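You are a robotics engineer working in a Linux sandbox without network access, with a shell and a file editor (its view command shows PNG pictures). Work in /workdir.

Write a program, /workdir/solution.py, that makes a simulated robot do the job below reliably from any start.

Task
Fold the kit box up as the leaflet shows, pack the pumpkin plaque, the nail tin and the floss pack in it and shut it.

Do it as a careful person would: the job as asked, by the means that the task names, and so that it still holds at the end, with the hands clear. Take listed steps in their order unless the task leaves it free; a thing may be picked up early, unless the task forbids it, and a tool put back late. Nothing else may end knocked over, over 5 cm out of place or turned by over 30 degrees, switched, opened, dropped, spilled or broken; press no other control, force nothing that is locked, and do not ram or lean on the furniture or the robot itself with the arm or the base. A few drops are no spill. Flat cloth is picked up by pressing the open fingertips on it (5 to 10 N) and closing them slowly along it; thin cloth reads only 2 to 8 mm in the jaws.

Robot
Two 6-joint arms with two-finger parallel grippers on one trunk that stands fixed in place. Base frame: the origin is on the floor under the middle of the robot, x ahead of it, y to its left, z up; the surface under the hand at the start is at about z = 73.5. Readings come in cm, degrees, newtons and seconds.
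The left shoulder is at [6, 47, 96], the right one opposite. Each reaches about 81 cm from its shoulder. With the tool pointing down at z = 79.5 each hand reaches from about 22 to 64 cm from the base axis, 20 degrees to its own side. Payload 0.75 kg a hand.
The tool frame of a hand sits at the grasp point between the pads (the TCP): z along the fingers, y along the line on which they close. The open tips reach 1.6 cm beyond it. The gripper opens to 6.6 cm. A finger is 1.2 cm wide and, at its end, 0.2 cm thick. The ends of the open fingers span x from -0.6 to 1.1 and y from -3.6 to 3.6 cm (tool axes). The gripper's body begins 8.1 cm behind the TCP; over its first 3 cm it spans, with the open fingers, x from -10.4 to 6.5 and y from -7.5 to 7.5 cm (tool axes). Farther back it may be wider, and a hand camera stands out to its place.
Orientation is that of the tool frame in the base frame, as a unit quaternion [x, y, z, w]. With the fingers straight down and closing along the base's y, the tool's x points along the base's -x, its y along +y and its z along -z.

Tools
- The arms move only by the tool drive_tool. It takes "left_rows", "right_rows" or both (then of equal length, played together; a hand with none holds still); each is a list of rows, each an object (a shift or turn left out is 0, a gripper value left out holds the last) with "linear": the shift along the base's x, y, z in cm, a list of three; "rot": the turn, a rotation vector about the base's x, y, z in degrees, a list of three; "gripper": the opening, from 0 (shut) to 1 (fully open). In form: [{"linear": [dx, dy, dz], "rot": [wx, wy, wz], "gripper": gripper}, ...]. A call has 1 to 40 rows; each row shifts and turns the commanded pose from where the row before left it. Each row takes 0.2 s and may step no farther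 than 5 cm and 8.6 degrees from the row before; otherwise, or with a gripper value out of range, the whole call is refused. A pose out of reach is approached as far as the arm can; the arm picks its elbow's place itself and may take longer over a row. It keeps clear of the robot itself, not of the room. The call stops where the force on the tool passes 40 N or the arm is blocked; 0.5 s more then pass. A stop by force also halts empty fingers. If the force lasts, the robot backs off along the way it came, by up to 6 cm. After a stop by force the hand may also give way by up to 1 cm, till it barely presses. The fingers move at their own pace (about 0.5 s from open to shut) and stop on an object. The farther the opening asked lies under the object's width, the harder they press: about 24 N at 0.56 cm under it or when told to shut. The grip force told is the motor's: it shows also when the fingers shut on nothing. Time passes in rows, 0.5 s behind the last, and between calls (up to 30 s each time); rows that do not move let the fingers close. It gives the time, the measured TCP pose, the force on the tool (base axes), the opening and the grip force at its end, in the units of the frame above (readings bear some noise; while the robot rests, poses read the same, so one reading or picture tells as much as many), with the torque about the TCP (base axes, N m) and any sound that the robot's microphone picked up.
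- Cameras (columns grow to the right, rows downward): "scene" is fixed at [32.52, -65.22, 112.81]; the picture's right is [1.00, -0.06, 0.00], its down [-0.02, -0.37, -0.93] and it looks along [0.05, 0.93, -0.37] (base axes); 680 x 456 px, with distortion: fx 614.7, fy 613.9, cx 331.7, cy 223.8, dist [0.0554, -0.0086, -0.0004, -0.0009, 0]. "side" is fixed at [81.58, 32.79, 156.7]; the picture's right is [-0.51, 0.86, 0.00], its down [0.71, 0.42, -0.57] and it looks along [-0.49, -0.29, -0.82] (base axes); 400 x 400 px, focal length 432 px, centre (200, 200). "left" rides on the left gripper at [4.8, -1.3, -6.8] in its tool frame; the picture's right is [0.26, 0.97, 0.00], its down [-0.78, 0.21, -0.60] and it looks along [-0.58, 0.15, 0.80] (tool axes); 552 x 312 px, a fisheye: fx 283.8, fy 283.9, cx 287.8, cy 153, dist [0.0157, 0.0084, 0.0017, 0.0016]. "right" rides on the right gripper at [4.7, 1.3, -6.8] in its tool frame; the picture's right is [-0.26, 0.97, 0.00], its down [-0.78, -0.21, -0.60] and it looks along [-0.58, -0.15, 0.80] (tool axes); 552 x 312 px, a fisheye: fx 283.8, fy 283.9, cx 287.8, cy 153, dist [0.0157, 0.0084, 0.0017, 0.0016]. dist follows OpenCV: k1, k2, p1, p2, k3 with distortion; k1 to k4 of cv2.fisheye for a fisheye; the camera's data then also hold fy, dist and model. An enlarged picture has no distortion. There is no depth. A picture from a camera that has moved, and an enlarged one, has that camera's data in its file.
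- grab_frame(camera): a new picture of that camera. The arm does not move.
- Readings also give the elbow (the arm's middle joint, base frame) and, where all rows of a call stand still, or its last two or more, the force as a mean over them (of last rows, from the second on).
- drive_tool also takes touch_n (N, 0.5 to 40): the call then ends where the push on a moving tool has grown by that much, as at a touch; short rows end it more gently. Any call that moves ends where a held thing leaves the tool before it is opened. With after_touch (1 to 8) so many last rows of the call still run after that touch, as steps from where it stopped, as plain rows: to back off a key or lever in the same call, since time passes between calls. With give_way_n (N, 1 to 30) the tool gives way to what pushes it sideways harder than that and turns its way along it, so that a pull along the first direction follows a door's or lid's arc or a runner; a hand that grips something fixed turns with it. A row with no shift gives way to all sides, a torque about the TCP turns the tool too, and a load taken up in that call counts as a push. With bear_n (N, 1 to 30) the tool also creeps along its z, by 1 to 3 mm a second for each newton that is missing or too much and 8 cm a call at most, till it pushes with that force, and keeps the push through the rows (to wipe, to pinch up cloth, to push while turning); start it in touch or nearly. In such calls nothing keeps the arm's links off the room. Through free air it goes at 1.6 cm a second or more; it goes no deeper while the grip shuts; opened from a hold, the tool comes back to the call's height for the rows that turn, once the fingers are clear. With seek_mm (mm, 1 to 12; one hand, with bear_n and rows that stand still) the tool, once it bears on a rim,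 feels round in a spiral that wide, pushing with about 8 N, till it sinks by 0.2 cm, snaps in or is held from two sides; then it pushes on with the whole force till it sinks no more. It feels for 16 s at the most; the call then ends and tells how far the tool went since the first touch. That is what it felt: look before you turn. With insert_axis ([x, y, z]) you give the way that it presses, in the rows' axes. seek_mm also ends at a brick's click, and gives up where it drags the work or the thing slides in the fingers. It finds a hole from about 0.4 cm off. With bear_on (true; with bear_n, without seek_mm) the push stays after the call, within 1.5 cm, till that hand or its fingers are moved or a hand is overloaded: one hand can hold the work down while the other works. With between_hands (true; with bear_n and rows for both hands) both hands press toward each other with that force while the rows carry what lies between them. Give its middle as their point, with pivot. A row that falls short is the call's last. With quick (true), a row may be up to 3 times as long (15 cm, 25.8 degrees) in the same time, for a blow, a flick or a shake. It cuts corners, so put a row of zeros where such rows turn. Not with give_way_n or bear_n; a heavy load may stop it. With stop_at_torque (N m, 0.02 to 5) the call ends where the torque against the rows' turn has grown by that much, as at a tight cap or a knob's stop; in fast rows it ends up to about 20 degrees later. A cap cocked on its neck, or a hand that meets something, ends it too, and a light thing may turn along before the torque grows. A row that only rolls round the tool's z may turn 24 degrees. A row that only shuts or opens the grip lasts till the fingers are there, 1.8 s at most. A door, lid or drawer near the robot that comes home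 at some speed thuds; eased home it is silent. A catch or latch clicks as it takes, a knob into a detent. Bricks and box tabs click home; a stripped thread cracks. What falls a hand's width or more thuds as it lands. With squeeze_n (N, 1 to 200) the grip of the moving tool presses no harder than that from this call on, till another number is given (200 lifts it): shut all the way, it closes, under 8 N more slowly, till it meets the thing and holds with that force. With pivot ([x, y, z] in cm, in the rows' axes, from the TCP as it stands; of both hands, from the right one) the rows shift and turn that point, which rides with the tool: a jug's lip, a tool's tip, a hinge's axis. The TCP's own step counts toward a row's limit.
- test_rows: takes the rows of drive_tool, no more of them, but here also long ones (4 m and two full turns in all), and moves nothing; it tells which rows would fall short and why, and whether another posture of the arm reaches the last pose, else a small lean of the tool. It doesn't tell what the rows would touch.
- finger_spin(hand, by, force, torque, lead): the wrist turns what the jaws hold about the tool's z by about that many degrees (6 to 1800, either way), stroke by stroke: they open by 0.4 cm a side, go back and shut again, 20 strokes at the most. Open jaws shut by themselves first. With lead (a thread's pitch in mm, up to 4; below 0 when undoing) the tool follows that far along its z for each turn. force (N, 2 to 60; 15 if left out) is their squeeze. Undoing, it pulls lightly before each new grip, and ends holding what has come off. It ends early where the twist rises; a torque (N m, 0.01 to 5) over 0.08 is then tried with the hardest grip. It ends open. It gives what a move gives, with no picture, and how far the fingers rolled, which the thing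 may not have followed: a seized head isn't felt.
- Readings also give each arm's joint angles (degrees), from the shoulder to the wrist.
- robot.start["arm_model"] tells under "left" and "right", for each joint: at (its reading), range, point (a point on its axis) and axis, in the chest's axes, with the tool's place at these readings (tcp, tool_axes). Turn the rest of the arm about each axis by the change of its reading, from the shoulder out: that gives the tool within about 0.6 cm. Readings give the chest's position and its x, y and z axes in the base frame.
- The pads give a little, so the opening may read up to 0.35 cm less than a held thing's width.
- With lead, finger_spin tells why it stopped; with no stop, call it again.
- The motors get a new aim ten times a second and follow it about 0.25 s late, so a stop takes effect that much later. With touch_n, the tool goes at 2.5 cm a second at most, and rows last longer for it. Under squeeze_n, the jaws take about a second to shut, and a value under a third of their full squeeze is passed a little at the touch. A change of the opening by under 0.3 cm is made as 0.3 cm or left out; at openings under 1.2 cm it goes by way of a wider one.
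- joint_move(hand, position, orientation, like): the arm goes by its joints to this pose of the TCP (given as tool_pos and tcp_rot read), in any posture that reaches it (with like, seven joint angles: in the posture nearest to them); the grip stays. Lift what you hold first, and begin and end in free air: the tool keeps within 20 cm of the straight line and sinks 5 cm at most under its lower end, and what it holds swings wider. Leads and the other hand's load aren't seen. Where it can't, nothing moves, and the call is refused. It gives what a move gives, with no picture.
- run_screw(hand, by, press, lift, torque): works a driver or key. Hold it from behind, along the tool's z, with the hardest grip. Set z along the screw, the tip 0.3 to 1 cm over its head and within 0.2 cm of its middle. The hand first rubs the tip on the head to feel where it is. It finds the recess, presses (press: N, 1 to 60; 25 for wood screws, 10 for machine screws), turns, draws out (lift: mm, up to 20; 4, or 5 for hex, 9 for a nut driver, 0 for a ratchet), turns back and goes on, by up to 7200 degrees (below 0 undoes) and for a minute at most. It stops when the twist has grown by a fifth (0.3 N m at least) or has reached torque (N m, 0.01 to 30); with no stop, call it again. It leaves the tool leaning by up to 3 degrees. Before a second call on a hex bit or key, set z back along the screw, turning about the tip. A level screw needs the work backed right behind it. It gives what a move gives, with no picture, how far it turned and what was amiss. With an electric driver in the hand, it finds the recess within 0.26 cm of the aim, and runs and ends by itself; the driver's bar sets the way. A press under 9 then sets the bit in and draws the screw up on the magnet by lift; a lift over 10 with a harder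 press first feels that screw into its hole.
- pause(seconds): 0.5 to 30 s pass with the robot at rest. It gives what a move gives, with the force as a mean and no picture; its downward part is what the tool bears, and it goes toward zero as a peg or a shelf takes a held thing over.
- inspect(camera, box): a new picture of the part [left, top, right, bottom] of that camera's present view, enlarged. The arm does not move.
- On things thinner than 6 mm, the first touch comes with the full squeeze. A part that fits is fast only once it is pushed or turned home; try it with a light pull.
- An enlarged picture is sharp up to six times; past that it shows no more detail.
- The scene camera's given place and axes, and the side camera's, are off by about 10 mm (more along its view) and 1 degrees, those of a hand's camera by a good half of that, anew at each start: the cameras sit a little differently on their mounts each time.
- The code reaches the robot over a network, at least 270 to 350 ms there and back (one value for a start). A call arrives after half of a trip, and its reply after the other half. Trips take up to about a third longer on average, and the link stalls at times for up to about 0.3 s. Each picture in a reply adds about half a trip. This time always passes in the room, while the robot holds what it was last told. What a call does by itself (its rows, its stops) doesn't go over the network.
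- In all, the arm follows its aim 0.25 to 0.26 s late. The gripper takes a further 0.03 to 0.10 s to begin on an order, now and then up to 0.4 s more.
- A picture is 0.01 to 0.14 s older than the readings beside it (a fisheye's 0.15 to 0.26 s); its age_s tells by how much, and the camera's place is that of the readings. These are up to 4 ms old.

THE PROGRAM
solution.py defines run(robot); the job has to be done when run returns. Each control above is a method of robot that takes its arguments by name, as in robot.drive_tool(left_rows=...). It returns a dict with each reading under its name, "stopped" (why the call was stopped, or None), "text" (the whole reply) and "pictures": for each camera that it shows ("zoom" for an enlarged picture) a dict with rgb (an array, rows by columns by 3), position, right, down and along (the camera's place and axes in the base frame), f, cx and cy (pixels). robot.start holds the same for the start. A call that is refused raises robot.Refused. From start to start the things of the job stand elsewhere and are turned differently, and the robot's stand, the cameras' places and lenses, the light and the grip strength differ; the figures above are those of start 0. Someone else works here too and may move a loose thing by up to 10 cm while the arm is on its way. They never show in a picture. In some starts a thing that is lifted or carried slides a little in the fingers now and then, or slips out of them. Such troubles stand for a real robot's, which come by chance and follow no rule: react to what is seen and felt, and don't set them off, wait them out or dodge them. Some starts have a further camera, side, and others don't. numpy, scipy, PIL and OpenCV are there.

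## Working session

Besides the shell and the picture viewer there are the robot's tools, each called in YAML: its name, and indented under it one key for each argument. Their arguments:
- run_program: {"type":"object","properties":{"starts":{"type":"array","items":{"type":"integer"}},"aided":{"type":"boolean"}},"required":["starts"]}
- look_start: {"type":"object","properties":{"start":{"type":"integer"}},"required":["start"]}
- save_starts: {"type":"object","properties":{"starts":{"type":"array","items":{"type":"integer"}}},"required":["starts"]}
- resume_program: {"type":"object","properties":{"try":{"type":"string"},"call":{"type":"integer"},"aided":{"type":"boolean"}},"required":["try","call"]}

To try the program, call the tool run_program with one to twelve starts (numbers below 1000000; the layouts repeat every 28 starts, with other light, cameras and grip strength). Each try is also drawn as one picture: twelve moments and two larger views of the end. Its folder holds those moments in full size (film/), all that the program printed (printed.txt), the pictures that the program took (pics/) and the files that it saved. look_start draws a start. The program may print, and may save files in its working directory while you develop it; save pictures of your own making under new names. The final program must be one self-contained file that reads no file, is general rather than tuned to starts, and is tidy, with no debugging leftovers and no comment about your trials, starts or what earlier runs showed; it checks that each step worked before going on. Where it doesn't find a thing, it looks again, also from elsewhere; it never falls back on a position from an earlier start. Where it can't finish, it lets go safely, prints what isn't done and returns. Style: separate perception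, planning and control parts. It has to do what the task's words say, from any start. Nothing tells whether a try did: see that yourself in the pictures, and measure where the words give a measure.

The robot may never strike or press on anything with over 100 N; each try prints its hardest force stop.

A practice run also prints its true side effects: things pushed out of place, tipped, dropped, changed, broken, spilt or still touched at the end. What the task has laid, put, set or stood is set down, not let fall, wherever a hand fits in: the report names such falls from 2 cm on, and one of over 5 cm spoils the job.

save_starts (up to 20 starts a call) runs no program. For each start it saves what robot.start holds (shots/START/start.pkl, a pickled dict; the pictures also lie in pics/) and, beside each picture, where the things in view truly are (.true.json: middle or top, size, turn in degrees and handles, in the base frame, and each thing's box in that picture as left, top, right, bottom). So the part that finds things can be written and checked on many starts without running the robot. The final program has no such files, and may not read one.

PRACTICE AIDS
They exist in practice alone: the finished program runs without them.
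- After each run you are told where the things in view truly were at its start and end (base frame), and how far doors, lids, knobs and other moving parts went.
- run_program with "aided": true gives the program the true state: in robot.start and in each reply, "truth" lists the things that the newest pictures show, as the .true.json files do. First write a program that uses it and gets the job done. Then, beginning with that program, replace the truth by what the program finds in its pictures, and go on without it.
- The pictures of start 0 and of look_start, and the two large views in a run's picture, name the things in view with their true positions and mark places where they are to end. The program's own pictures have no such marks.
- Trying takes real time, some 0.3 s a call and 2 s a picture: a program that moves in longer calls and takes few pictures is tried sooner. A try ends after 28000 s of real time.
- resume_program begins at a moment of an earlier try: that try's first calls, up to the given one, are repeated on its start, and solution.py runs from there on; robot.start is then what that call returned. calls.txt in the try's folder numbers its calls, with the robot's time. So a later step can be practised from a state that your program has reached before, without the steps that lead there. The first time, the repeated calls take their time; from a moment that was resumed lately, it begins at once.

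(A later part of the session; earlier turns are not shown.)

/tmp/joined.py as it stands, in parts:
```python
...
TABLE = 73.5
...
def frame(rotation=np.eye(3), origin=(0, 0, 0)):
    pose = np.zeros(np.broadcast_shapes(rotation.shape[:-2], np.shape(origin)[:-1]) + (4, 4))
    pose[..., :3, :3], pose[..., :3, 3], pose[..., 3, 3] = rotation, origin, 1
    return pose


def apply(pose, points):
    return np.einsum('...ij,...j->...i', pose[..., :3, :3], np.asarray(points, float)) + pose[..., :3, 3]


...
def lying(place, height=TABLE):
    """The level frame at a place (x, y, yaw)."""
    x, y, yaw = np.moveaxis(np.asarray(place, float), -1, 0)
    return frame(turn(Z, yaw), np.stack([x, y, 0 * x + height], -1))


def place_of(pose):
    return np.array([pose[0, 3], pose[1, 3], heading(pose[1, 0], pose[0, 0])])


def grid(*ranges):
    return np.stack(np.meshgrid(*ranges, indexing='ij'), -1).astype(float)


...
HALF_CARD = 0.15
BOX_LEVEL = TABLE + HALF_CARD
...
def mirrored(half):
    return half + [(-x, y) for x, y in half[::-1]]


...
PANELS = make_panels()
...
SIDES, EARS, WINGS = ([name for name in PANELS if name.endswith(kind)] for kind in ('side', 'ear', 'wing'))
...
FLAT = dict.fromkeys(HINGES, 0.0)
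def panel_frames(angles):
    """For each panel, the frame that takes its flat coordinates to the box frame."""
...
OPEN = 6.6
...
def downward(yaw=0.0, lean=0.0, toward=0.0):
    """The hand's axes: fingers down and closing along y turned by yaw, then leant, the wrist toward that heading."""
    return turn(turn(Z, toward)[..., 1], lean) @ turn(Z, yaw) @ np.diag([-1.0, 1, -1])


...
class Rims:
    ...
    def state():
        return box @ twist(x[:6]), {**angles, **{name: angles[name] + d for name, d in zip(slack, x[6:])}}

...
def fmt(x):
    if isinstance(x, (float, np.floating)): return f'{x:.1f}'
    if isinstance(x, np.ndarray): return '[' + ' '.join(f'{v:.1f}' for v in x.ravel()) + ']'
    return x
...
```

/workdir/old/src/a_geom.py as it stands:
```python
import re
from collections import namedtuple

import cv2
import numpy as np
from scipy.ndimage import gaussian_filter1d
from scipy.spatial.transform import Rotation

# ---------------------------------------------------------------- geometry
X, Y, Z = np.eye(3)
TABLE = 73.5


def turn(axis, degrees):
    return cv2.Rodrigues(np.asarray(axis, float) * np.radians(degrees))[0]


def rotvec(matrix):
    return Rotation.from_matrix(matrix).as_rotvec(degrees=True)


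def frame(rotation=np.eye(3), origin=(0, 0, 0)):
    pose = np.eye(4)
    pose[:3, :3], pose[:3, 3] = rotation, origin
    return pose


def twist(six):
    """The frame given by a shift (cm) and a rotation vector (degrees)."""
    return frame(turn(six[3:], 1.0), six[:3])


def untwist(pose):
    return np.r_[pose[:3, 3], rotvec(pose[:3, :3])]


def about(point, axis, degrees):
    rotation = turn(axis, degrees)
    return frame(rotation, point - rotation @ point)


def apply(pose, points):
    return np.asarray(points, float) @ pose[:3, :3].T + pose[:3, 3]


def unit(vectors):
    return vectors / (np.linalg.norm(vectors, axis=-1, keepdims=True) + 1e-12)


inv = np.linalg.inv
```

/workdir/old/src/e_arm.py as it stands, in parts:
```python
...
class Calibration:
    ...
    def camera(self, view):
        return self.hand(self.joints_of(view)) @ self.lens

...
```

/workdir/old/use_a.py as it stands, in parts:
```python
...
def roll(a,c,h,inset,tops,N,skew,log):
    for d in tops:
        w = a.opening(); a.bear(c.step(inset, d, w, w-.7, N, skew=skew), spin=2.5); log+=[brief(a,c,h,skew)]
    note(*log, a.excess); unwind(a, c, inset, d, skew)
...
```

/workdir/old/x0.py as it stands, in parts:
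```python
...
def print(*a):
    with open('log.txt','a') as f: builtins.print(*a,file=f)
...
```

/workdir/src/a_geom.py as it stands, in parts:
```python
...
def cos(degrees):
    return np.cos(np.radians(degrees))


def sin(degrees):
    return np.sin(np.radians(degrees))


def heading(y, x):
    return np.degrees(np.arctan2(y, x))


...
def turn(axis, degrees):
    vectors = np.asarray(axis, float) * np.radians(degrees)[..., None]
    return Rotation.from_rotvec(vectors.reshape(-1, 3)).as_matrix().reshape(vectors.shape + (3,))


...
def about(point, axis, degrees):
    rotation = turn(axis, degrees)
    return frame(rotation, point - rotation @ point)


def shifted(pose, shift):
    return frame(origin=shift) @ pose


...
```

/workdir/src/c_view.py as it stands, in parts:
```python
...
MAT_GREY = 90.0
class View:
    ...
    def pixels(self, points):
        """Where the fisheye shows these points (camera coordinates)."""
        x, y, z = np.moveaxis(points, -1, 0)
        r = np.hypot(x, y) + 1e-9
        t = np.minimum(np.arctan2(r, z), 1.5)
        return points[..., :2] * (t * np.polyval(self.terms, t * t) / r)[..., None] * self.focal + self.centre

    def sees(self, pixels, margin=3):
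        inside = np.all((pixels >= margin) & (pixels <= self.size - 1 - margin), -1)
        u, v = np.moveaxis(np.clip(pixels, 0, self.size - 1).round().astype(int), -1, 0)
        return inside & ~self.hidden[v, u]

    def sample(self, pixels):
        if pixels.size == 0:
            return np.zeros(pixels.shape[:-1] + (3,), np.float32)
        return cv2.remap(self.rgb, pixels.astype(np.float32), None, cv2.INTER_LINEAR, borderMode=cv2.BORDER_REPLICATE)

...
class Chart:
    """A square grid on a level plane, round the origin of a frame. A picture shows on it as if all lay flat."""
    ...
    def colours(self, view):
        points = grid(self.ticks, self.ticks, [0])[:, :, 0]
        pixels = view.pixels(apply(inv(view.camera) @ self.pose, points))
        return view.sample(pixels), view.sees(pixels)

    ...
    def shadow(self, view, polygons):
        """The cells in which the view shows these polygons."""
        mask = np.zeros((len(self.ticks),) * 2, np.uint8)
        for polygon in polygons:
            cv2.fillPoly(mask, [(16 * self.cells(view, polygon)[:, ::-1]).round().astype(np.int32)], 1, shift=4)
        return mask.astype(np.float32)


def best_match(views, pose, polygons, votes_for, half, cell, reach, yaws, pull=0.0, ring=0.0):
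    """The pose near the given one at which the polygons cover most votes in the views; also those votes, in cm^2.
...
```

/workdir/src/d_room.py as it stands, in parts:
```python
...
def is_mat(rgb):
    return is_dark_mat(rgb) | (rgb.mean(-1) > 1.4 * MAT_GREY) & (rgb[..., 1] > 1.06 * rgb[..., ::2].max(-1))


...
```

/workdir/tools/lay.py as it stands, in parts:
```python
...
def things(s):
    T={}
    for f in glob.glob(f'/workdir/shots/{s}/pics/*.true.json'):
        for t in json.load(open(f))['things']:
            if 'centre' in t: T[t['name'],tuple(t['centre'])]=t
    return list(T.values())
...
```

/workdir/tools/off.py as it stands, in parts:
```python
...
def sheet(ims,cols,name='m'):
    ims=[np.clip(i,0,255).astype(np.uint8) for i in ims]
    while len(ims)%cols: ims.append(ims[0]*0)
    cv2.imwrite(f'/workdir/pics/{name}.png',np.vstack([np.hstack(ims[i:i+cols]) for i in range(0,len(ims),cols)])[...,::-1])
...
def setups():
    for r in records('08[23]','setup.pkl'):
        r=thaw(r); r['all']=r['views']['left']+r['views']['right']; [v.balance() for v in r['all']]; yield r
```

```bash
cd /workdir && cat > /tmp/s.py <<'E'
from lay import things
ims=[]
for r in setups():
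    s=int(r['run'].split('start')[1]); T={t['name']:t for t in things(s%28)}
    if s==0: print({k:(np.round(t['size'],1).tolist()) for k,t in T.items() if 'size' in t and 'kit box ' not in k})
    for name in [k for k in T if any(w in k for w in ('plaque','tin','floss'))]:
        t=T[name]; P=lying((*t['centre'][:2],t['yaw']),TABLE+1.6); out=[]
        for v in r['all']:
            px=v.pixels(apply(inv(v.camera)@P,grid(np.linspace(-1.5,1.5,7),np.linspace(-1,1,5),[0])[:,:,0]))
            if v.sees(px,25).all(): out.append((norm(v.camera[:3,3]-P[:3,3]),np.median(v.sample(px).reshape(-1,3),0).astype(int),v))
        out.sort(key=lambda o:o[0]); print(s,name[:5],len(out),' '.join('%d,%d,%d'%tuple(o[1]) for o in out[:7]))
        c=Chart(P,5,.1); ims.append(c.colours(out[0][2])[0].transpose(1,0,2)[::-1])
sheet(ims,9)
E
tools/py /tmp/s.py
```

```text
13 pumpk 6 255,238,198 314,295,247 268,247,201 275,265,223 272,259,225 289,266,215
13 nail  4 164,188,180 176,187,179 165,174,166 147,180,195
13 floss 5 293,273,248 300,274,240 290,279,262 347,322,286 281,247,214
{'kit box': [15.3, 15.3, 0.3], 'pumpkin plaque': [5.7, 5.3, 1.6], 'nail tin': [5.6, 3.8, 1.6], 'floss pack': [5.8, 3.4, 1.6], 'string pin': [1.4, 1.4, 3.3], 'pin holder': [8.4, 20.0, 2.0]}
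0 pumpk 6 243,241,198 251,254,214 281,265,217 259,253,227 194,183,151 242,237,195
0 nail  2 74,110,132 76,90,104
0 floss 4 243,228,210 253,212,167 267,230,196 233,208,178
10 pumpk 5 282,259,217 320,297,245 282,257,216 336,307,247 253,234,189
10 nail  2 280,281,278 73,91,105
10 floss 5 187,123,84 209,146,107 272,240,215 247,209,188 303,281,250
11 pumpk 5 270,282,244 246,262,249 258,266,227 242,251,219 247,250,214
11 nail  4 57,79,93 53,66,74 72,113,142 137,147,149
11 floss 5 237,232,221 263,244,221 247,239,218 225,223,211 251,248,234
19 pumpk 4 269,290,250 260,263,224 289,285,238 283,277,232
19 nail  4 101,123,134 107,132,143 130,145,148 137,155,152
19 floss 4 257,236,217 189,182,163 267,275,264 258,223,195
6 pumpk 6 245,240,204 245,242,203 234,234,202 253,241,202 230,235,204 252,247,216
6 nail  6 80,102,123 104,132,138 87,114,132 128,147,149 148,154,155 140,155,158
6 floss 7 217,218,215 229,199,170 248,236,216 231,238,232 192,195,203 255,235,226 230,211,194
```

View /workdir/pics/m.png

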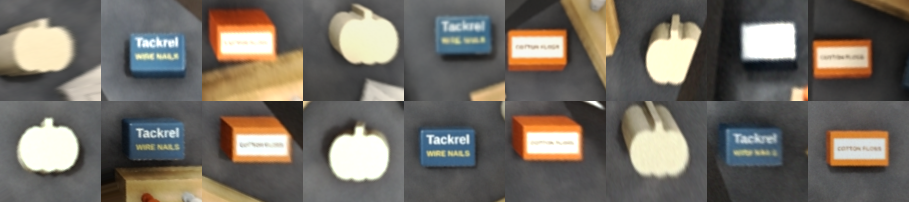

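```bash
cd /workdir && cat > src/d_items.py <<'E'


# ---------------------------------------------------------------- the things to be packed
# An item's frame lies in its top face, with y across its narrow way.
ITEM_HEIGHT = 1.6
ITEM_TOP = TABLE + ITEM_HEIGHT


def is_pale(rgb):
    red, green = rgb[..., 0], rgb[..., 1]
    return (rgb.min(-1) > 1.5 * MAT_GREY) & (green > 0.9 * red) & (green < 1.1 * red)


def is_blue(rgb):
    return (rgb[..., 2] > 1.3 * rgb[..., 0] + 5) & (rgb[..., 1] > rgb[..., 0])


def is_orange(rgb):
    return (rgb[..., 0] > 1.55 * rgb[..., 1]) & (rgb[..., 1] > 1.1 * rgb[..., 2]) & (rgb[..., 0] > MAT_GREY)


class Item:
    """An upright prism, known by its colour; slot is its place (x, y, yaw) in the box."""

    def __init__(self, name, half_outline, colour, slot):
        self.name, self.colour, self.slot = name, colour, lying(slot, HALF_CARD + ITEM_HEIGHT)
        self.top = np.array([(x, y, 0) for x, y in mirrored(half_outline)])
        self.half = np.abs(self.top).max(0)
        edges = zip(self.top, np.roll(self.top, -1, 0))
        self.faces = [self.top] + [np.array([a, b, b - ITEM_HEIGHT * Z, a - ITEM_HEIGHT * Z]) for a, b in edges]

    def votes(self, rgb):
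        rivals = (is_blue(rgb) | is_orange(rgb)) & ~self.colour(rgb)
        return self.colour(rgb) - 0.4 * is_mat(rgb) - 1.0 * rivals

    def shown(self, view, pose):
        """The share of its top that has its colour in the view, if it stands at this pose."""
        chart = Chart(pose, 4, 0.2)
        (rgb, seen), shadow = chart.colours(view), chart.shadow(view, [self.top])
        return np.sum(shadow * seen * self.colour(rgb)) / shadow.sum()

    def find(self, views, near, reach):
        """Its rough pose within reach of a point at its top's height; None if no view shows it."""
        pose, _ = best_match(views, frame(origin=near), [self.top], self.votes, 5, 0.5, reach, range(0, 180, 15), ring=1)
        return pose if max(self.shown(view, pose) for view in views) > 0.25 else None

    def fit(self, view, pose, ground):
        """Its exact pose, from its outline against a ground of known colour."""
        for cell, reach, yaws in ((0.2, 1.2, range(0, 360, 10)), (0.1, 0.4, range(-8, 9, 2))):
            pose, _ = best_match([view], pose, self.faces, lambda rgb: 1 - 2.0 * ground(rgb), 6, cell, reach, yaws, 0.01)
        return pose

    def distance(self, pose, points):
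        beyond = np.abs(apply(inv(pose), points) + ITEM_HEIGHT * Z) - self.half - ITEM_HEIGHT * Z
        return norm(np.maximum(beyond, 0), axis=-1) + np.minimum(beyond.max(-1), 0)


ITEMS = [Item('pumpkin plaque', [(0.9, -2.65), (2.2, -2.1), (2.85, -0.9), (2.85, 0.2), (2.2, 1.35), (1.2, 1.8), (0.45, 1.7),
                                 (0.4, 2.65)], is_pale, (0, 3.4, 0)),
         Item('nail tin', [(2.8, -1.9), (2.8, 1.9)], is_blue, (-2.55, -2.7, 90)),
         Item('floss pack', [(2.9, -1.7), (2.9, 1.7)], is_orange, (2.65, -2.7, 90))]
E
cat > /tmp/s.py <<'E'
from lay import things
ims=[]
for r in setups():
    s=int(r['run'].split('start')[1]); T={t['name']:t for t in things(s%28)}; line=[]
    for it in ITEMS:
        t=T[it.name]; t0=time.time(); p=it.find(r['all'],(40,-2,ITEM_TOP),32)
        if p is None: line+=['none']; continue
        vs=sorted([v for v in r['all'] if it.shown(v,p)>.25],key=lambda v:norm(v.camera[:3,3]-p[:3,3]))
        out=[]
        for v in vs[:3]:
            q=it.fit(v,p,is_mat); e=place_of(q)-(*t['centre'][:2],t['yaw']); m=360 if it is ITEMS[0] else 180; e[2]=(e[2]+m/2)%m-m/2; out.append(fmt(e)+'%.1f'%it.shown(v,q))
        line+=[it.name[:4],*out]
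        q=it.fit(vs[0],p,is_mat); c=Chart(q,5,.1); im=np.clip(c.colours(vs[0])[0],0,255).astype(np.uint8); sh=c.shadow(vs[0],it.faces); im[cv2.morphologyEx(sh,cv2.MORPH_GRADIENT,np.array([[0,1],[1,1]],np.uint8))>0]=(255,0,255); ims.append(im.transpose(1,0,2)[::-1])
    print(s,*line,'%.1fs'%(time.time()-t0))
    v=r['all'][5]; px=v.pixels(apply(inv(v.camera)@r['box'],grid(np.linspace(-5,5,7),np.linspace(-5,5,5),[0])[:,:,0])); print('   card',np.median(v.sample(px).reshape(-1,3),0))
sheet(ims,9)
E
tools/py /tmp/s.py
```

```text
13 pump [-0.7 0.3 0.0]1.0 [-0.9 0.4 0.0]0.9 [-0.8 0.3 -2.0]0.9 nail [-0.6 0.2 -1.0]0.4 [-0.4 -0.0 1.0]0.1 [-0.6 0.3 -1.0]0.5 flos [-1.2 0.8 -9.0]0.4 [-1.1 1.0 15.0]0.4 [-1.0 1.2 11.0]0.0 0.4s
   card [266.86 227.29 181.41]
0 pump [1.2 1.7 4.0]0.6 [0.9 1.7 0.0]0.8 [1.2 1.6 0.0]1.0 nail [1.0 1.4 1.0]0.4 [1.2 1.3 1.0]0.6 [1.0 1.4 3.0]0.3 flos [1.0 1.4 1.0]0.3 [1.3 1.4 -1.0]0.4 [1.2 0.9 -7.0]0.2 0.4s
   card [274.19 233.41 183.46]
10 pump [1.0 1.6 2.0]0.5 [1.0 1.7 2.0]1.0 [1.0 1.3 0.0]0.8 none flos [1.0 2.2 2.0]0.3 [0.8 2.1 6.0]0.4 [0.9 2.2 8.0]0.4 0.3s
   card [207.41 172.34 134.9 ]
11 pump [0.4 0.9 3.0]1.0 [0.4 0.6 -3.0]1.0 [0.2 0.7 -163.0]0.5 nail [0.2 -0.3 -83.0]0.3 [1.5 -0.2 -87.0]0.4 [0.0 -0.3 89.0]0.3 flos [0.3 1.7 -18.0]0.4 [0.2 1.8 2.0]0.3 [0.1 1.7 20.0]0.3 0.3s
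   card [187.89 163.39 133.43]
19 pump [0.4 -0.1 75.0]0.9 [-0.3 0.4 -1.0]1.0 [-0.2 0.7 -1.0]1.0 nail [-0.5 0.5 1.0]0.6 [-0.7 0.5 1.0]0.4 [-0.4 0.5 1.0]0.7 flos [-0.8 1.2 0.0]0.4 [-0.8 1.0 -6.0]0.3 [-0.5 1.2 -12.0]0.3 0.4s
   card [173.15 148.59 120.86]
6 pump [-0.1 0.3 3.0]1.0 [-0.1 0.1 -3.0]0.4 [-0.2 0.2 1.0]1.0 nail [-0.5 0.4 2.0]0.6 [-0.3 0.3 -2.0]0.5 [0.0 0.3 0.0]0.7 flos [-0.2 0.6 -9.0]0.3 [-0.4 0.5 -1.0]0.4 [-0.5 0.5 -1.0]0.4 0.3s
   card [241.75 211.45 169.46]
```

View /workdir/pics/m.png

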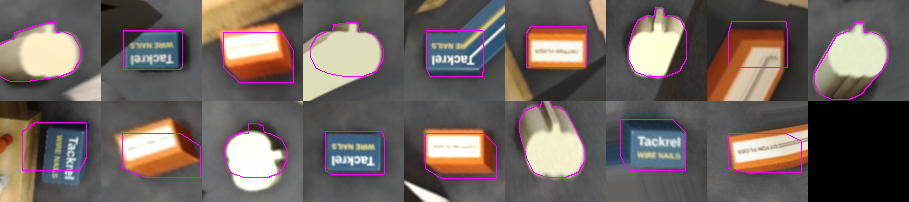

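```bash
cd /workdir && python3 - <<'E'
s=open('src/d_items.py').read()
a=s.index("    def find(self"); b=s.index("    def distance(self")
s=s[:a]+'''    def find(self, views, near, reach):
        """Its pose within reach of a point at its top's height; None if no view shows it."""
        pose, _ = best_match(views, frame(origin=near), [self.top], self.votes, 5, 0.5, reach, range(0, 180, 15), ring=1)
        views = [view for view in views if self.shown(view, pose) > 0.15]
        if not views:
            return None
        for cell, reach, yaws in ((0.2, 2.4, range(0, 360, 10)), (0.1, 0.4, range(-8, 9, 2))):
            pose, _ = best_match(views, pose, self.faces, self.votes, 6, cell, reach, yaws, 0.01)
        return pose if max(self.shown(view, pose) for view in views) > 0.22 else None

'''+s[b:]
s=s.replace("- 0.4 * is_mat(rgb)","- 0.6 * is_mat(rgb)")
open('src/d_items.py','w').write(s)
E
cat > /tmp/s.py <<'E'
from lay import things
ims=[]
for r in setups():
    s=int(r['run'].split('start')[1]); T={t['name']:t for t in things(s%28)}; line=[]
    b=T['kit box']; M=lying((*b['centre'][:2],b['yaw']),BOX_LEVEL)@inv(r['box'])
    for it in ITEMS:
        t=T[it.name]; t0=time.time(); p=it.find(r['all'],(40,-2,ITEM_TOP),32)
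        if p is None: line+=['none']; continue
        e=place_of(M@p)-(*t['centre'][:2],t['yaw']); m=360 if it is ITEMS[0] else 180; e[2]=(e[2]+m/2)%m-m/2
        v=max(r['all'],key=lambda v:it.shown(v,p)); line+=[it.name[:4],fmt(e),'%.1f'%it.shown(v,p)]
        c=Chart(p,5,.1); im=np.clip(c.colours(v)[0],0,255).astype(np.uint8); sh=c.shadow(v,it.faces); im[cv2.morphologyEx(sh,cv2.MORPH_GRADIENT,np.array([[0,1],[1,1]],np.uint8))>0]=(255,0,255); ims.append(im.transpose(1,0,2)[::-1])
    print(s,*line,'%.1fs'%(time.time()-t0))
sheet(ims,9)
E
tools/py /tmp/s.py
```

```text
13 pump [-0.1 0.2 -1.9] 1.0 nail [0.1 0.1 1.1] 0.7 flos [-0.0 0.2 2.1] 0.4 0.6s
0 pump [-0.1 -0.0 -1.2] 1.0 nail [-0.1 0.2 1.8] 0.6 flos [-0.1 0.1 -2.2] 0.4 0.5s
10 pump [0.2 0.1 4.0] 1.0 none flos [0.2 0.1 1.0] 0.4 0.6s
11 pump [-0.2 -0.2 -3.5] 1.0 nail [-0.1 -0.1 0.5] 0.7 flos [-0.2 0.1 -1.5] 0.2 0.6s
19 pump [0.2 0.1 -1.0] 1.0 nail [0.1 0.1 1.0] 0.7 flos [0.1 0.2 -2.0] 0.3 0.6s
6 pump [-0.2 -0.1 0.7] 1.0 nail [-0.2 0.2 -0.3] 0.8 flos [-0.2 0.1 0.7] 0.4 0.6s
```

```bash
cd /workdir && python3 - <<'E'
s=open('src/d_items.py').read()
s=s.replace('''        """The share of its top that has its colour in the view, if it stands at this pose."""
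        chart = Chart(pose, 4, 0.2)
        (rgb, seen), shadow = chart.colours(view), chart.shadow(view, [self.top])''','''        """The share of it that has its colour in the view, if it stands at this pose."""
        chart = Chart(pose, 6, 0.2)
        (rgb, seen), shadow = chart.colours(view), chart.shadow(view, self.faces)''')
a=s.index("    def distance(self"); b=s.index("ITEMS = [")
s=s[:a].rstrip()+'\n\n\n'+s[b:]
s=s.replace("self.half = np.abs(self.top).max(0)","self.half = np.abs(self.top).max(0) + ITEM_HEIGHT * Z")
open('src/d_items.py','w').write(s)
s=open('src/a_geom.py').read()
s+='''

def block_distance(pose, half, points):
    """Signed distance of the points from a cuboid of these half sizes that hangs from the origin of a frame."""
    beyond = np.abs(apply(inv(pose), points) + half[2] * Z) - half
    return norm(np.maximum(beyond, 0), axis=-1) + np.minimum(beyond.max(-1), 0)
'''
open('src/a_geom.py','w').write(s)
E
cat > src/f_strokes.py <<'E'


# ================================================================ planning
# A way point: the hand's pose, the opening asked, and the force that the hand's point 'at' shall exert.
Step = namedtuple('Step', 'pose opening push at', defaults=(None, np.zeros(3), np.zeros(3)))


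class Stroke:
    """Steps in the box frame: in through free air, at work, and back out. outcome is the angle it should leave."""

    def __init__(self, kind, entry, work, back, outcome=None, tool=None):
        self.kind, self.entry, self.work, self.back, self.outcome, self.tool = kind, entry, work, back, outcome, tool
        self.opening = entry[0].opening

    def poses(self):
        picks = np.linspace(0, len(self.work) - 1, min(len(self.work), 7)).round().astype(int)
        return np.array([step.pose for step in self.entry[:1] + [self.work[n] for n in picks]])


# ---------------------------------------------------------------- one-handed strokes
# One finger stands on the card and holds it down; the other moves a panel well past where it is to stay.
FLOOR, HOVER, ABOVE = 0.2, 1.2, 7.0
FLIPS = (1, -1)
OVERBEND = {**dict.fromkeys(SIDES, 165), **dict.fromkeys(WINGS, 168), 'flap': 128, 'inner': 70}


def springs_back_to(angle):
    return 0.62 * (angle - 14)


def ray(degrees):
    """Direction (inward, up) of a panel that is folded up so far."""
    return np.array([-cos(degrees), sin(degrees)])


class Crease:
    """A hand across a hinge whose parent panel lies flat; it leans inward about its inner finger's end.

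    flip tells which finger is the inner one.
    """
    FACE_LEAN, MOST_LEAN = 5.0, 38.0

    def __init__(self, hinge, angle, flip):
        self.frame, self.depth, self.angle, self.flip = PANELS[hinge].frame, PANELS[hinge].depth, angle, flip
        self.inset = min(6.15 - self.depth * cos(angle) - 0.1 * (angle > 5), self.depth + 0.7)

    def step(self, lean, opening, asked=None, press=0, height=FLOOR, short=0):
        axes, at = turn(Y, lean) @ downward(-90 * self.flip), Y * self.flip * opening / 2
        return Step(self.frame @ frame(axes, (self.inset - short, 0, height) - axes @ at), asked, -press * Z, at)

    def entry(self, lean):
        short = 0.8 * (self.inset > 2.2)
        return [self.step(lean, OPEN, OPEN, 0, *place) for place in ((ABOVE, short), (HOVER, short), (HOVER, 0))]

    def unwinding(self, lean, opening):
        """Lets the panel spring back with the card still held down, and leaves."""
        openings = np.r_[opening, opening, np.linspace(opening, OPEN, 8)[1:], OPEN]
        leans, asked = lean * np.r_[1, np.linspace(0.9, 0, 9)], [None] * 3 + list(openings[2:])
        return ([self.step(*state, 12) for state in zip(leans, openings, asked)]
                + [self.step(0, OPEN, OPEN), self.step(0, OPEN, height=ABOVE)])

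    def lifting(self):
        """Takes a low panel by its edge and rolls it up."""
        kind, lean, press = ('scoop', -1.2, 25) if self.angle < 5 else ('hoist', 0, 21)
        work = [self.step(lean, OPEN, None, press), self.step(23, 6), self.step(46, 6)]
        return Stroke(kind, self.entry(lean), work, [], self.angle + 18, self)

    def closing_way(self, last):
        """Angles, leans and openings by which the outer finger takes the panel as near to the last angle as it can."""
        way, inner = [], np.array([self.inset, FLOOR])
        for angle in np.linspace(self.angle, last, int(abs(last - self.angle) / 5) + 2):
            along, outward = ray(angle), ray(angle - 90)
            tip, edge = (radius * along + HALF_CARD * outward - inner for radius in (2.8, self.depth))
            lean = np.clip(min(angle - 72, heading(tip[1], -tip[0])), 0, self.MOST_LEAN)
            closing, finger = turn(Z, -lean)[:2, :2].T
            opening = -edge @ closing - edge @ finger * np.tan(np.radians(self.FACE_LEAN))
            if angle - lean > 90 - self.FACE_LEAN:
                opening = (inner @ outward - HALF_CARD) / (closing @ outward)
                if (inner - opening * closing) @ along < 2.0 or edge @ closing > -0.2:
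                    break
            way.append((angle, lean, opening))
        return way

    def closing(self, last):
        """Shuts the fingers on a standing panel, so that it folds over inward."""
        way = self.closing_way(last)
        work = [self.step(0, OPEN, None, 18)] + [self.step(lean, wide - 0.15, wide - 0.5, 18) for _, lean, wide in way]
        back = [state[1:] for state in way[::-2] if state[0] >= min(110, way[-1][0])]
        back = [self.step(lean, wide, wide, 14) for lean, wide in back] + self.unwinding(*back[-1])
        return Stroke('press', self.entry(0), work, back, max(springs_back_to(way[-1][0] - 8), self.angle))

    def nudging(self):
        """Pushes a wall that has sagged back upright."""
        work = [self.step(2, wide, wide, 14) for wide in np.linspace(OPEN, self.inset + 0.1, 5)]
        back = work[-2::-1] + [self.step(2, OPEN), self.step(2, OPEN, height=ABOVE)]
        return Stroke('press', self.entry(2), work, back, 86)


class Corner:
    """A hand at the foot of an ear on a standing side: one finger is the anchor, the other sweeps the ear round.

    Points are given as (inward from the side, inward along the side), from the ear's hinge.
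    """

    def __init__(self, ear, angles, flip):
        signs = np.sign(PANELS[ear].hinge[:2])
        self.origin, self.axes, self.flip = signs * (7.65, 7.35), np.diag(-signs), flip
        self.angle, self.overhang = angles[ear], max(5 * cos(angles[PANELS[ear].parent]), 0)

    @staticmethod
    def along(angle):
        return np.array([sin(angle), -cos(angle)])

    def step(self, anchor, point, lean, press=0, height=FLOOR):
        anchor, point = (self.origin + self.axes @ place for place in (anchor, point))
        opening, toward = min(norm(anchor - point) / cos(lean), OPEN), heading(*(anchor - point)[::-1])
        axes, at = downward(toward - 90 * self.flip, lean, toward), Y * self.flip * opening / 2
        return Step(frame(axes, (*anchor, height) - axes @ at), opening, -press * Z, at)

    def stroke(self, anchor, way, press, clearance, outcome):
        start, lean = way[0]
        entry = [self.step(anchor - clearance, start - clearance, lean, 0, ABOVE), self.step(anchor, start, lean, 0, HOVER)]
        back = [self.step(anchor, *state, 0.65 * press) for state in way[:1:-2] + way[1:2]]
        back += [self.step(anchor, *way[1], 0, height) for height in (FLOOR, ABOVE)]
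        return Stroke('press', entry, [self.step(anchor, *state, press) for state in way], back, outcome)

    def straddle(self, radius):
        inward = self.along(self.angle + 90)
        start = radius * self.along(self.angle) - inward * (self.overhang * max(inward[0], 0) + 0.5)
        return start + OPEN * inward, [(start, 2)], 1.2 * inward

    def pinching(self):
        """Shuts the fingers while turning with the ear, which stays square between them."""
        anchor, way, clearance = self.straddle(3.0)
        for angle in np.arange(self.angle - 4, 175, 5):
            inward = self.along(angle + 90)
            if anchor @ inward < 0.45:
                break
            way.append((anchor - (anchor @ inward + 0.1) * inward, 3))
        return self.stroke(anchor, way, 20, clearance, self.angle + 18)

    def pivoting(self):
        """Swings the ear past the anchor."""
        anchor, way, clearance = self.straddle(5.2)
        for gain in np.arange(-4, 175 - self.angle, 6):
            point = self.along(self.angle + gain) * np.interp(gain, (0, 30, 100), (5.2, 4.4, 4.0))
            if self.angle + gain > 110 and (norm(point - anchor) > OPEN or point[0] < 2.7):
                break
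            way.append((point, np.interp(gain, (0, 30), (3, 9))))
        return self.stroke(anchor, way, 20, clearance, 72)

    def tucking(self):
        """Lays the ear against its side."""
        start = 4.2 * self.along(self.angle) - 0.8 * self.along(self.angle + 90)
        anchor = np.array([6.3, min(3.2, start[1] + np.sqrt(6.5 ** 2 - (6.3 - start[0]) ** 2))])
        way = [(self.along(angle) * np.interp(angle, (self.angle, 170), (4.2, 3.7)),
                np.interp(angle, (self.angle, 110, 160), (3, 8, 22))) for angle in np.linspace(self.angle - 4, 172, 19)]
        return self.stroke(anchor, [(start, 2)] + way, 14, 0, 94)


def folding_stroke(hinge, angles, flip):
    """The stroke that takes a hinge on from where it stands."""
    angle = angles[hinge]
    if hinge in EARS:
        corner = Corner(hinge, angles, flip)
        return corner.pinching() if angle < 33 else corner.pivoting() if angle < 55 else corner.tucking()
    if angle < 30:
        return Crease(hinge, angle, flip).lifting()
    if any(angles[ear] > 25 for ear in EARS if PANELS[ear].parent == hinge):
        return Crease(hinge, angle - 4, flip).nudging()
    return Crease(hinge, angle, flip).closing(OVERBEND[hinge])
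E
cat > src/f_strokes2.py <<'E'


# ---------------------------------------------------------------- two-handed strokes
# The left hand works from the lid's end of the box, the right one from its front.
def fingertip(flip, x, lean, y, z, ahead=0, down=0):
    """The shut hand's end, y behind the front hinge, pushing toward the lid and down."""
    return Step(frame(downward(90 - 90 * flip, lean, 90), (x, y - 7.65, z)), 0, np.array([0, ahead, -down]))


def under_inner_wall(flip, lean, front, top, inner, radius, ahead=0, down=0):
    way = front + top + inner
    edge, flank = 5.31 * ray(front) + 0.68 * ray(front + top) + 4.98 * ray(way), max(way, 114 + lean)
    return fingertip(flip, 3, lean, *(edge - (4.98 - radius) * ray(flank) + 0.35 * ray(flank - 90)), ahead, down)


def raising_front(angles, flip):
    """The right hand raises the front wall, rolls the inner wall over and presses on the ridge between them."""
    inner, states = min(angles['inner'], 45), []
    if angles['front'] < 25:
        states = [(-30, 0, 0, inner, 3.4), (-30, 8, 4, inner + 9, 3.4), (-30, 25, 8, 48, 3.3, 2), (-30, 45, 9, 52, 3.3, 3),
                  (-30, 68, 9, 52, 3.3, 3), (-32, 45, 3, inner, 3.3), (-40, 20, 0, inner, 3.3)]
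    states += [(-46, max(angles['front'] - 15, 22), 0, inner, 1)]
    states += [(-50, front, front / 23, inner + front / 15, 1, front / 30) for front in (55, 75, 91)
               if front > angles['front'] - 10]
    work = [under_inner_wall(flip, *state) for state in states]
    work += [fingertip(flip, 3, -50, *state) for state in ((1.6, 6.5, 3, 4), (2.0, 5.8, 3, 8), (2.0, 5.5, 5, 18))]
    entry = [Step(shifted(work[0].pose, shift), 0) for shift in ((0, -1.2, 4), (0, -1.2, 0))]
    back = [fingertip(flip, 3, *state) for state in ((-50, 2.1, 5.5), (-50, 1.5, 7.5), (-45, -3, 11))]
    seating = [fingertip(flip, 3, -50, 2.1, 5.1, 3, down) for down in (24, 30)]
    return Stroke('front', entry, work, back, tool=seating)


def pushing_inner_wall(flip):
    """The left hand pins the base, and later pushes the inner wall home."""
    pin = [fingertip(flip, -1, 35, 8.65, z, 0, down) for z, down in ((ABOVE, 0), (1.8, 0), (0.3, 22))]
    way = [(5, 7), (4.4, 4.6, 0, 3), (4.05, 3.6, -2, 4), (3.1, 2.55, -4, 4), (2.4, 2.1, -5, 3), (1.85, 1.85, -6, 3),
           (1.4, 1.7, -6, 3), (1.0, 1.6, -7, 3), (0.8, 1.6, -9, 3), (0.6, 1.6, -11, 3)]
    over = [fingertip(flip, -1, 35, 8.65, z) for z in (0.3, 2.3)] + [fingertip(flip, 0, 40, 8.5, 8)]
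    back = [fingertip(flip, 0, *state) for state in ((44, 1.5, 1.6), (44, 4, 2.5), (38, 8, 10))]
    return Stroke('front', pin[:2], pin[2:] + [fingertip(flip, 0, 44, *state) for state in way], back, tool=over)


def lifting_lid(wing, angles, flip):
    """The left hand takes a wing by its faces and swings the lid up with it, which creases the back wall."""
    grasp = panel_frames(angles)[wing] @ PANELS[wing].frame @ frame(turn(Y, -90) @ downward(-90 * flip), -2.4 * X)
    grasp = about(grasp[:3, 3], X, -38) @ grasp
    swing = [about(PANELS['back'].hinge, X, gain - angles['back']) @ grasp
             for gain in np.r_[np.linspace(angles['back'], 92, 19), np.linspace(92, 55, 9)[1:]]]
    entry = [Step(grasp @ frame(origin=-depth * Z), 3.0) for depth in (6, 3, 0)]
    back = [Step(swing[-1] @ frame(origin=-depth * Z), 3.0) for depth in (0, 0, 0, 7)]
    return Stroke('lid', entry, [Step(pose, 0) for pose in swing], back)


def lid_finger(flip, lean, place, push):
    """The open left hand, with one finger's end at this place (y, z); the other one backs the wall up."""
    axes, at = downward(90 - 90 * flip, lean, 90), -3.2 * flip * Y
    return Step(frame(axes, np.r_[0, place] - axes @ at), 6.4, np.r_[0, push], at)


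def behind_lid(flip, back, lid, radius, lean, force=0):
    outward = ray(270 - back - lid)
    gap = 0.25 + max(0, (14.25 - radius) * np.tan(np.radians(114 - back - lid - lean)))
    place = (7.65, 0) + 5.3 * ray(180 - back) + radius * ray(180 - back - lid) + gap * outward
    return lid_finger(flip, lean, place, -force * (outward if back + lid < 140 else ray(90)))


def upon_lid(flip, lid, force):
    return lid_finger(flip, 39, (3.0, 5.3 + (4.65 * cos(lid) + 0.25) / sin(lid)), (0, -force))


def upon_flap(flip, lid, flap, force=0):
    _, y, z = apply(panel_frames({**FLAT, 'back': 90, 'lid': lid, 'flap': flap})['flap'], (0, 30, -0.35))
    return fingertip(flip, 0, -55, y + 7.65, z, *(force * ray(lid + flap)))


LOWERING = np.array([61, 63, 65, 65, 67, 69, 71, 71, 73, 75, 77, 77])
LidSteps = namedtuple('LidSteps', 'before lowering after')


def lowering_lid(back, lid, flip):
    """The left hand pushes the lid over from these angles and lowers it."""
    states = [(40, 0, 11, 48), (60, 0, 10, 45), (80, 2, 8, 45), (90, 14, 6, 42, 3), (90, 35, 5.6, 40, 2),
              (90, 50, 5.6, 39, 2), (90, 58, 5.6, 39, 3)]
    lid = min(lid, 50)
    states = [(back - 6, lid, np.interp(back + lid, (45, 100), (11, 6)), 48)] + [
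        (state[0], max(state[1], lid), *state[2:]) for state in states if state[0] > min(back, 85)]
    before = [behind_lid(flip, *state) for state in states] + [upon_lid(flip, 59, 3)]
    steps = LidSteps(before, [upon_lid(flip, angle + 2, 6) for angle in LOWERING], [upon_lid(flip, 84, 6)])
    entry = [Step(before[0].pose @ frame(origin=-depth * Z), 6.4) for depth in (7, 0)]
    back = [upon_lid(flip, 84, 0), Step(shifted(steps.after[0].pose, 6 * Z))]
    return Stroke('lid', entry, before + steps.after, back, tool=steps)


def guiding_flap(flap, flip):
    """The right hand holds the box by its ridge, then leads the flap in behind it, and presses the lid flush."""
    def tips(*states):
        return [fingertip(flip, 0, *state) for state in states]

    before = tips((-50, 2, 5.4), (-50, 1.0, 5.9), (-55, -1.2, 6.5), (-55, -3, 8.8))
    before += [upon_flap(flip, 59, min(flap, 80) + gain) for gain in (-20, 0)]
    before += [upon_flap(flip, 59, angle, 5) for angle in (85, 100, 114)]
    lowering = [upon_flap(flip, lid, np.interp(lid, (71, 77), (114, 106)), 5) for lid in LOWERING]
    after = tips((-55, 0, 6.6), (-55, -1, 8), (-50, 1.6, 9), (-50, 1.7, 7), (-50, 1.7, 5.5, 0, 5), (-50, 1.7, 5.3, 0, 12))
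    hold = tips((-50, 1.8, 6.3), (-50, 2.0, 5.4, 0, 6), (-50, 2.0, 5.1, 1, 20))
    return Stroke('lid', tips((-50, 0.5, 9)), hold, tips((-50, 1.7, 5.6), (-50, 1.0, 7.5), (-40, -6, 12)),
                  tool=LidSteps(before, lowering, after))


# ---------------------------------------------------------------- grasps of an item
Grasp = namedtuple('Grasp', 'pose width')
Haul = namedtuple('Haul', 'margin side grasp goal')


def grasps(item, yaws, leans):
    """The hand's poses in the item's frame; it leans only about the line on which it closes."""
    return [Grasp(frame(downward(yaw) @ turn(Y, lean), (0.45 + 0.5 * abs(sin(lean)) - ITEM_HEIGHT) * Z),
                  2 * item.half[0 if yaw % 180 else 1]) for yaw in yaws for lean in leans]


def setting_down(item):
    """Strokes, one for each way round, that stand for putting the item in its slot."""
    steps = [Step(item.slot @ grasp.pose, grasp.width + 0.8) for grasp in grasps(item, (0, 180), [0])]
    return [Stroke('pack', [step._replace(pose=shifted(step.pose, ABOVE * Z))], [step], []) for step in steps]


def room_inside(item, pose):
    """How far the item, at this pose in the box frame, keeps from where the lid's wings and flap come down."""
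    corners = apply(pose, item.top)[:, :2]
    return min((corners - (-6.6, -6.2)).min(), ((6.6, 6.9) - corners).min())
E
```

```text
(no output)
```

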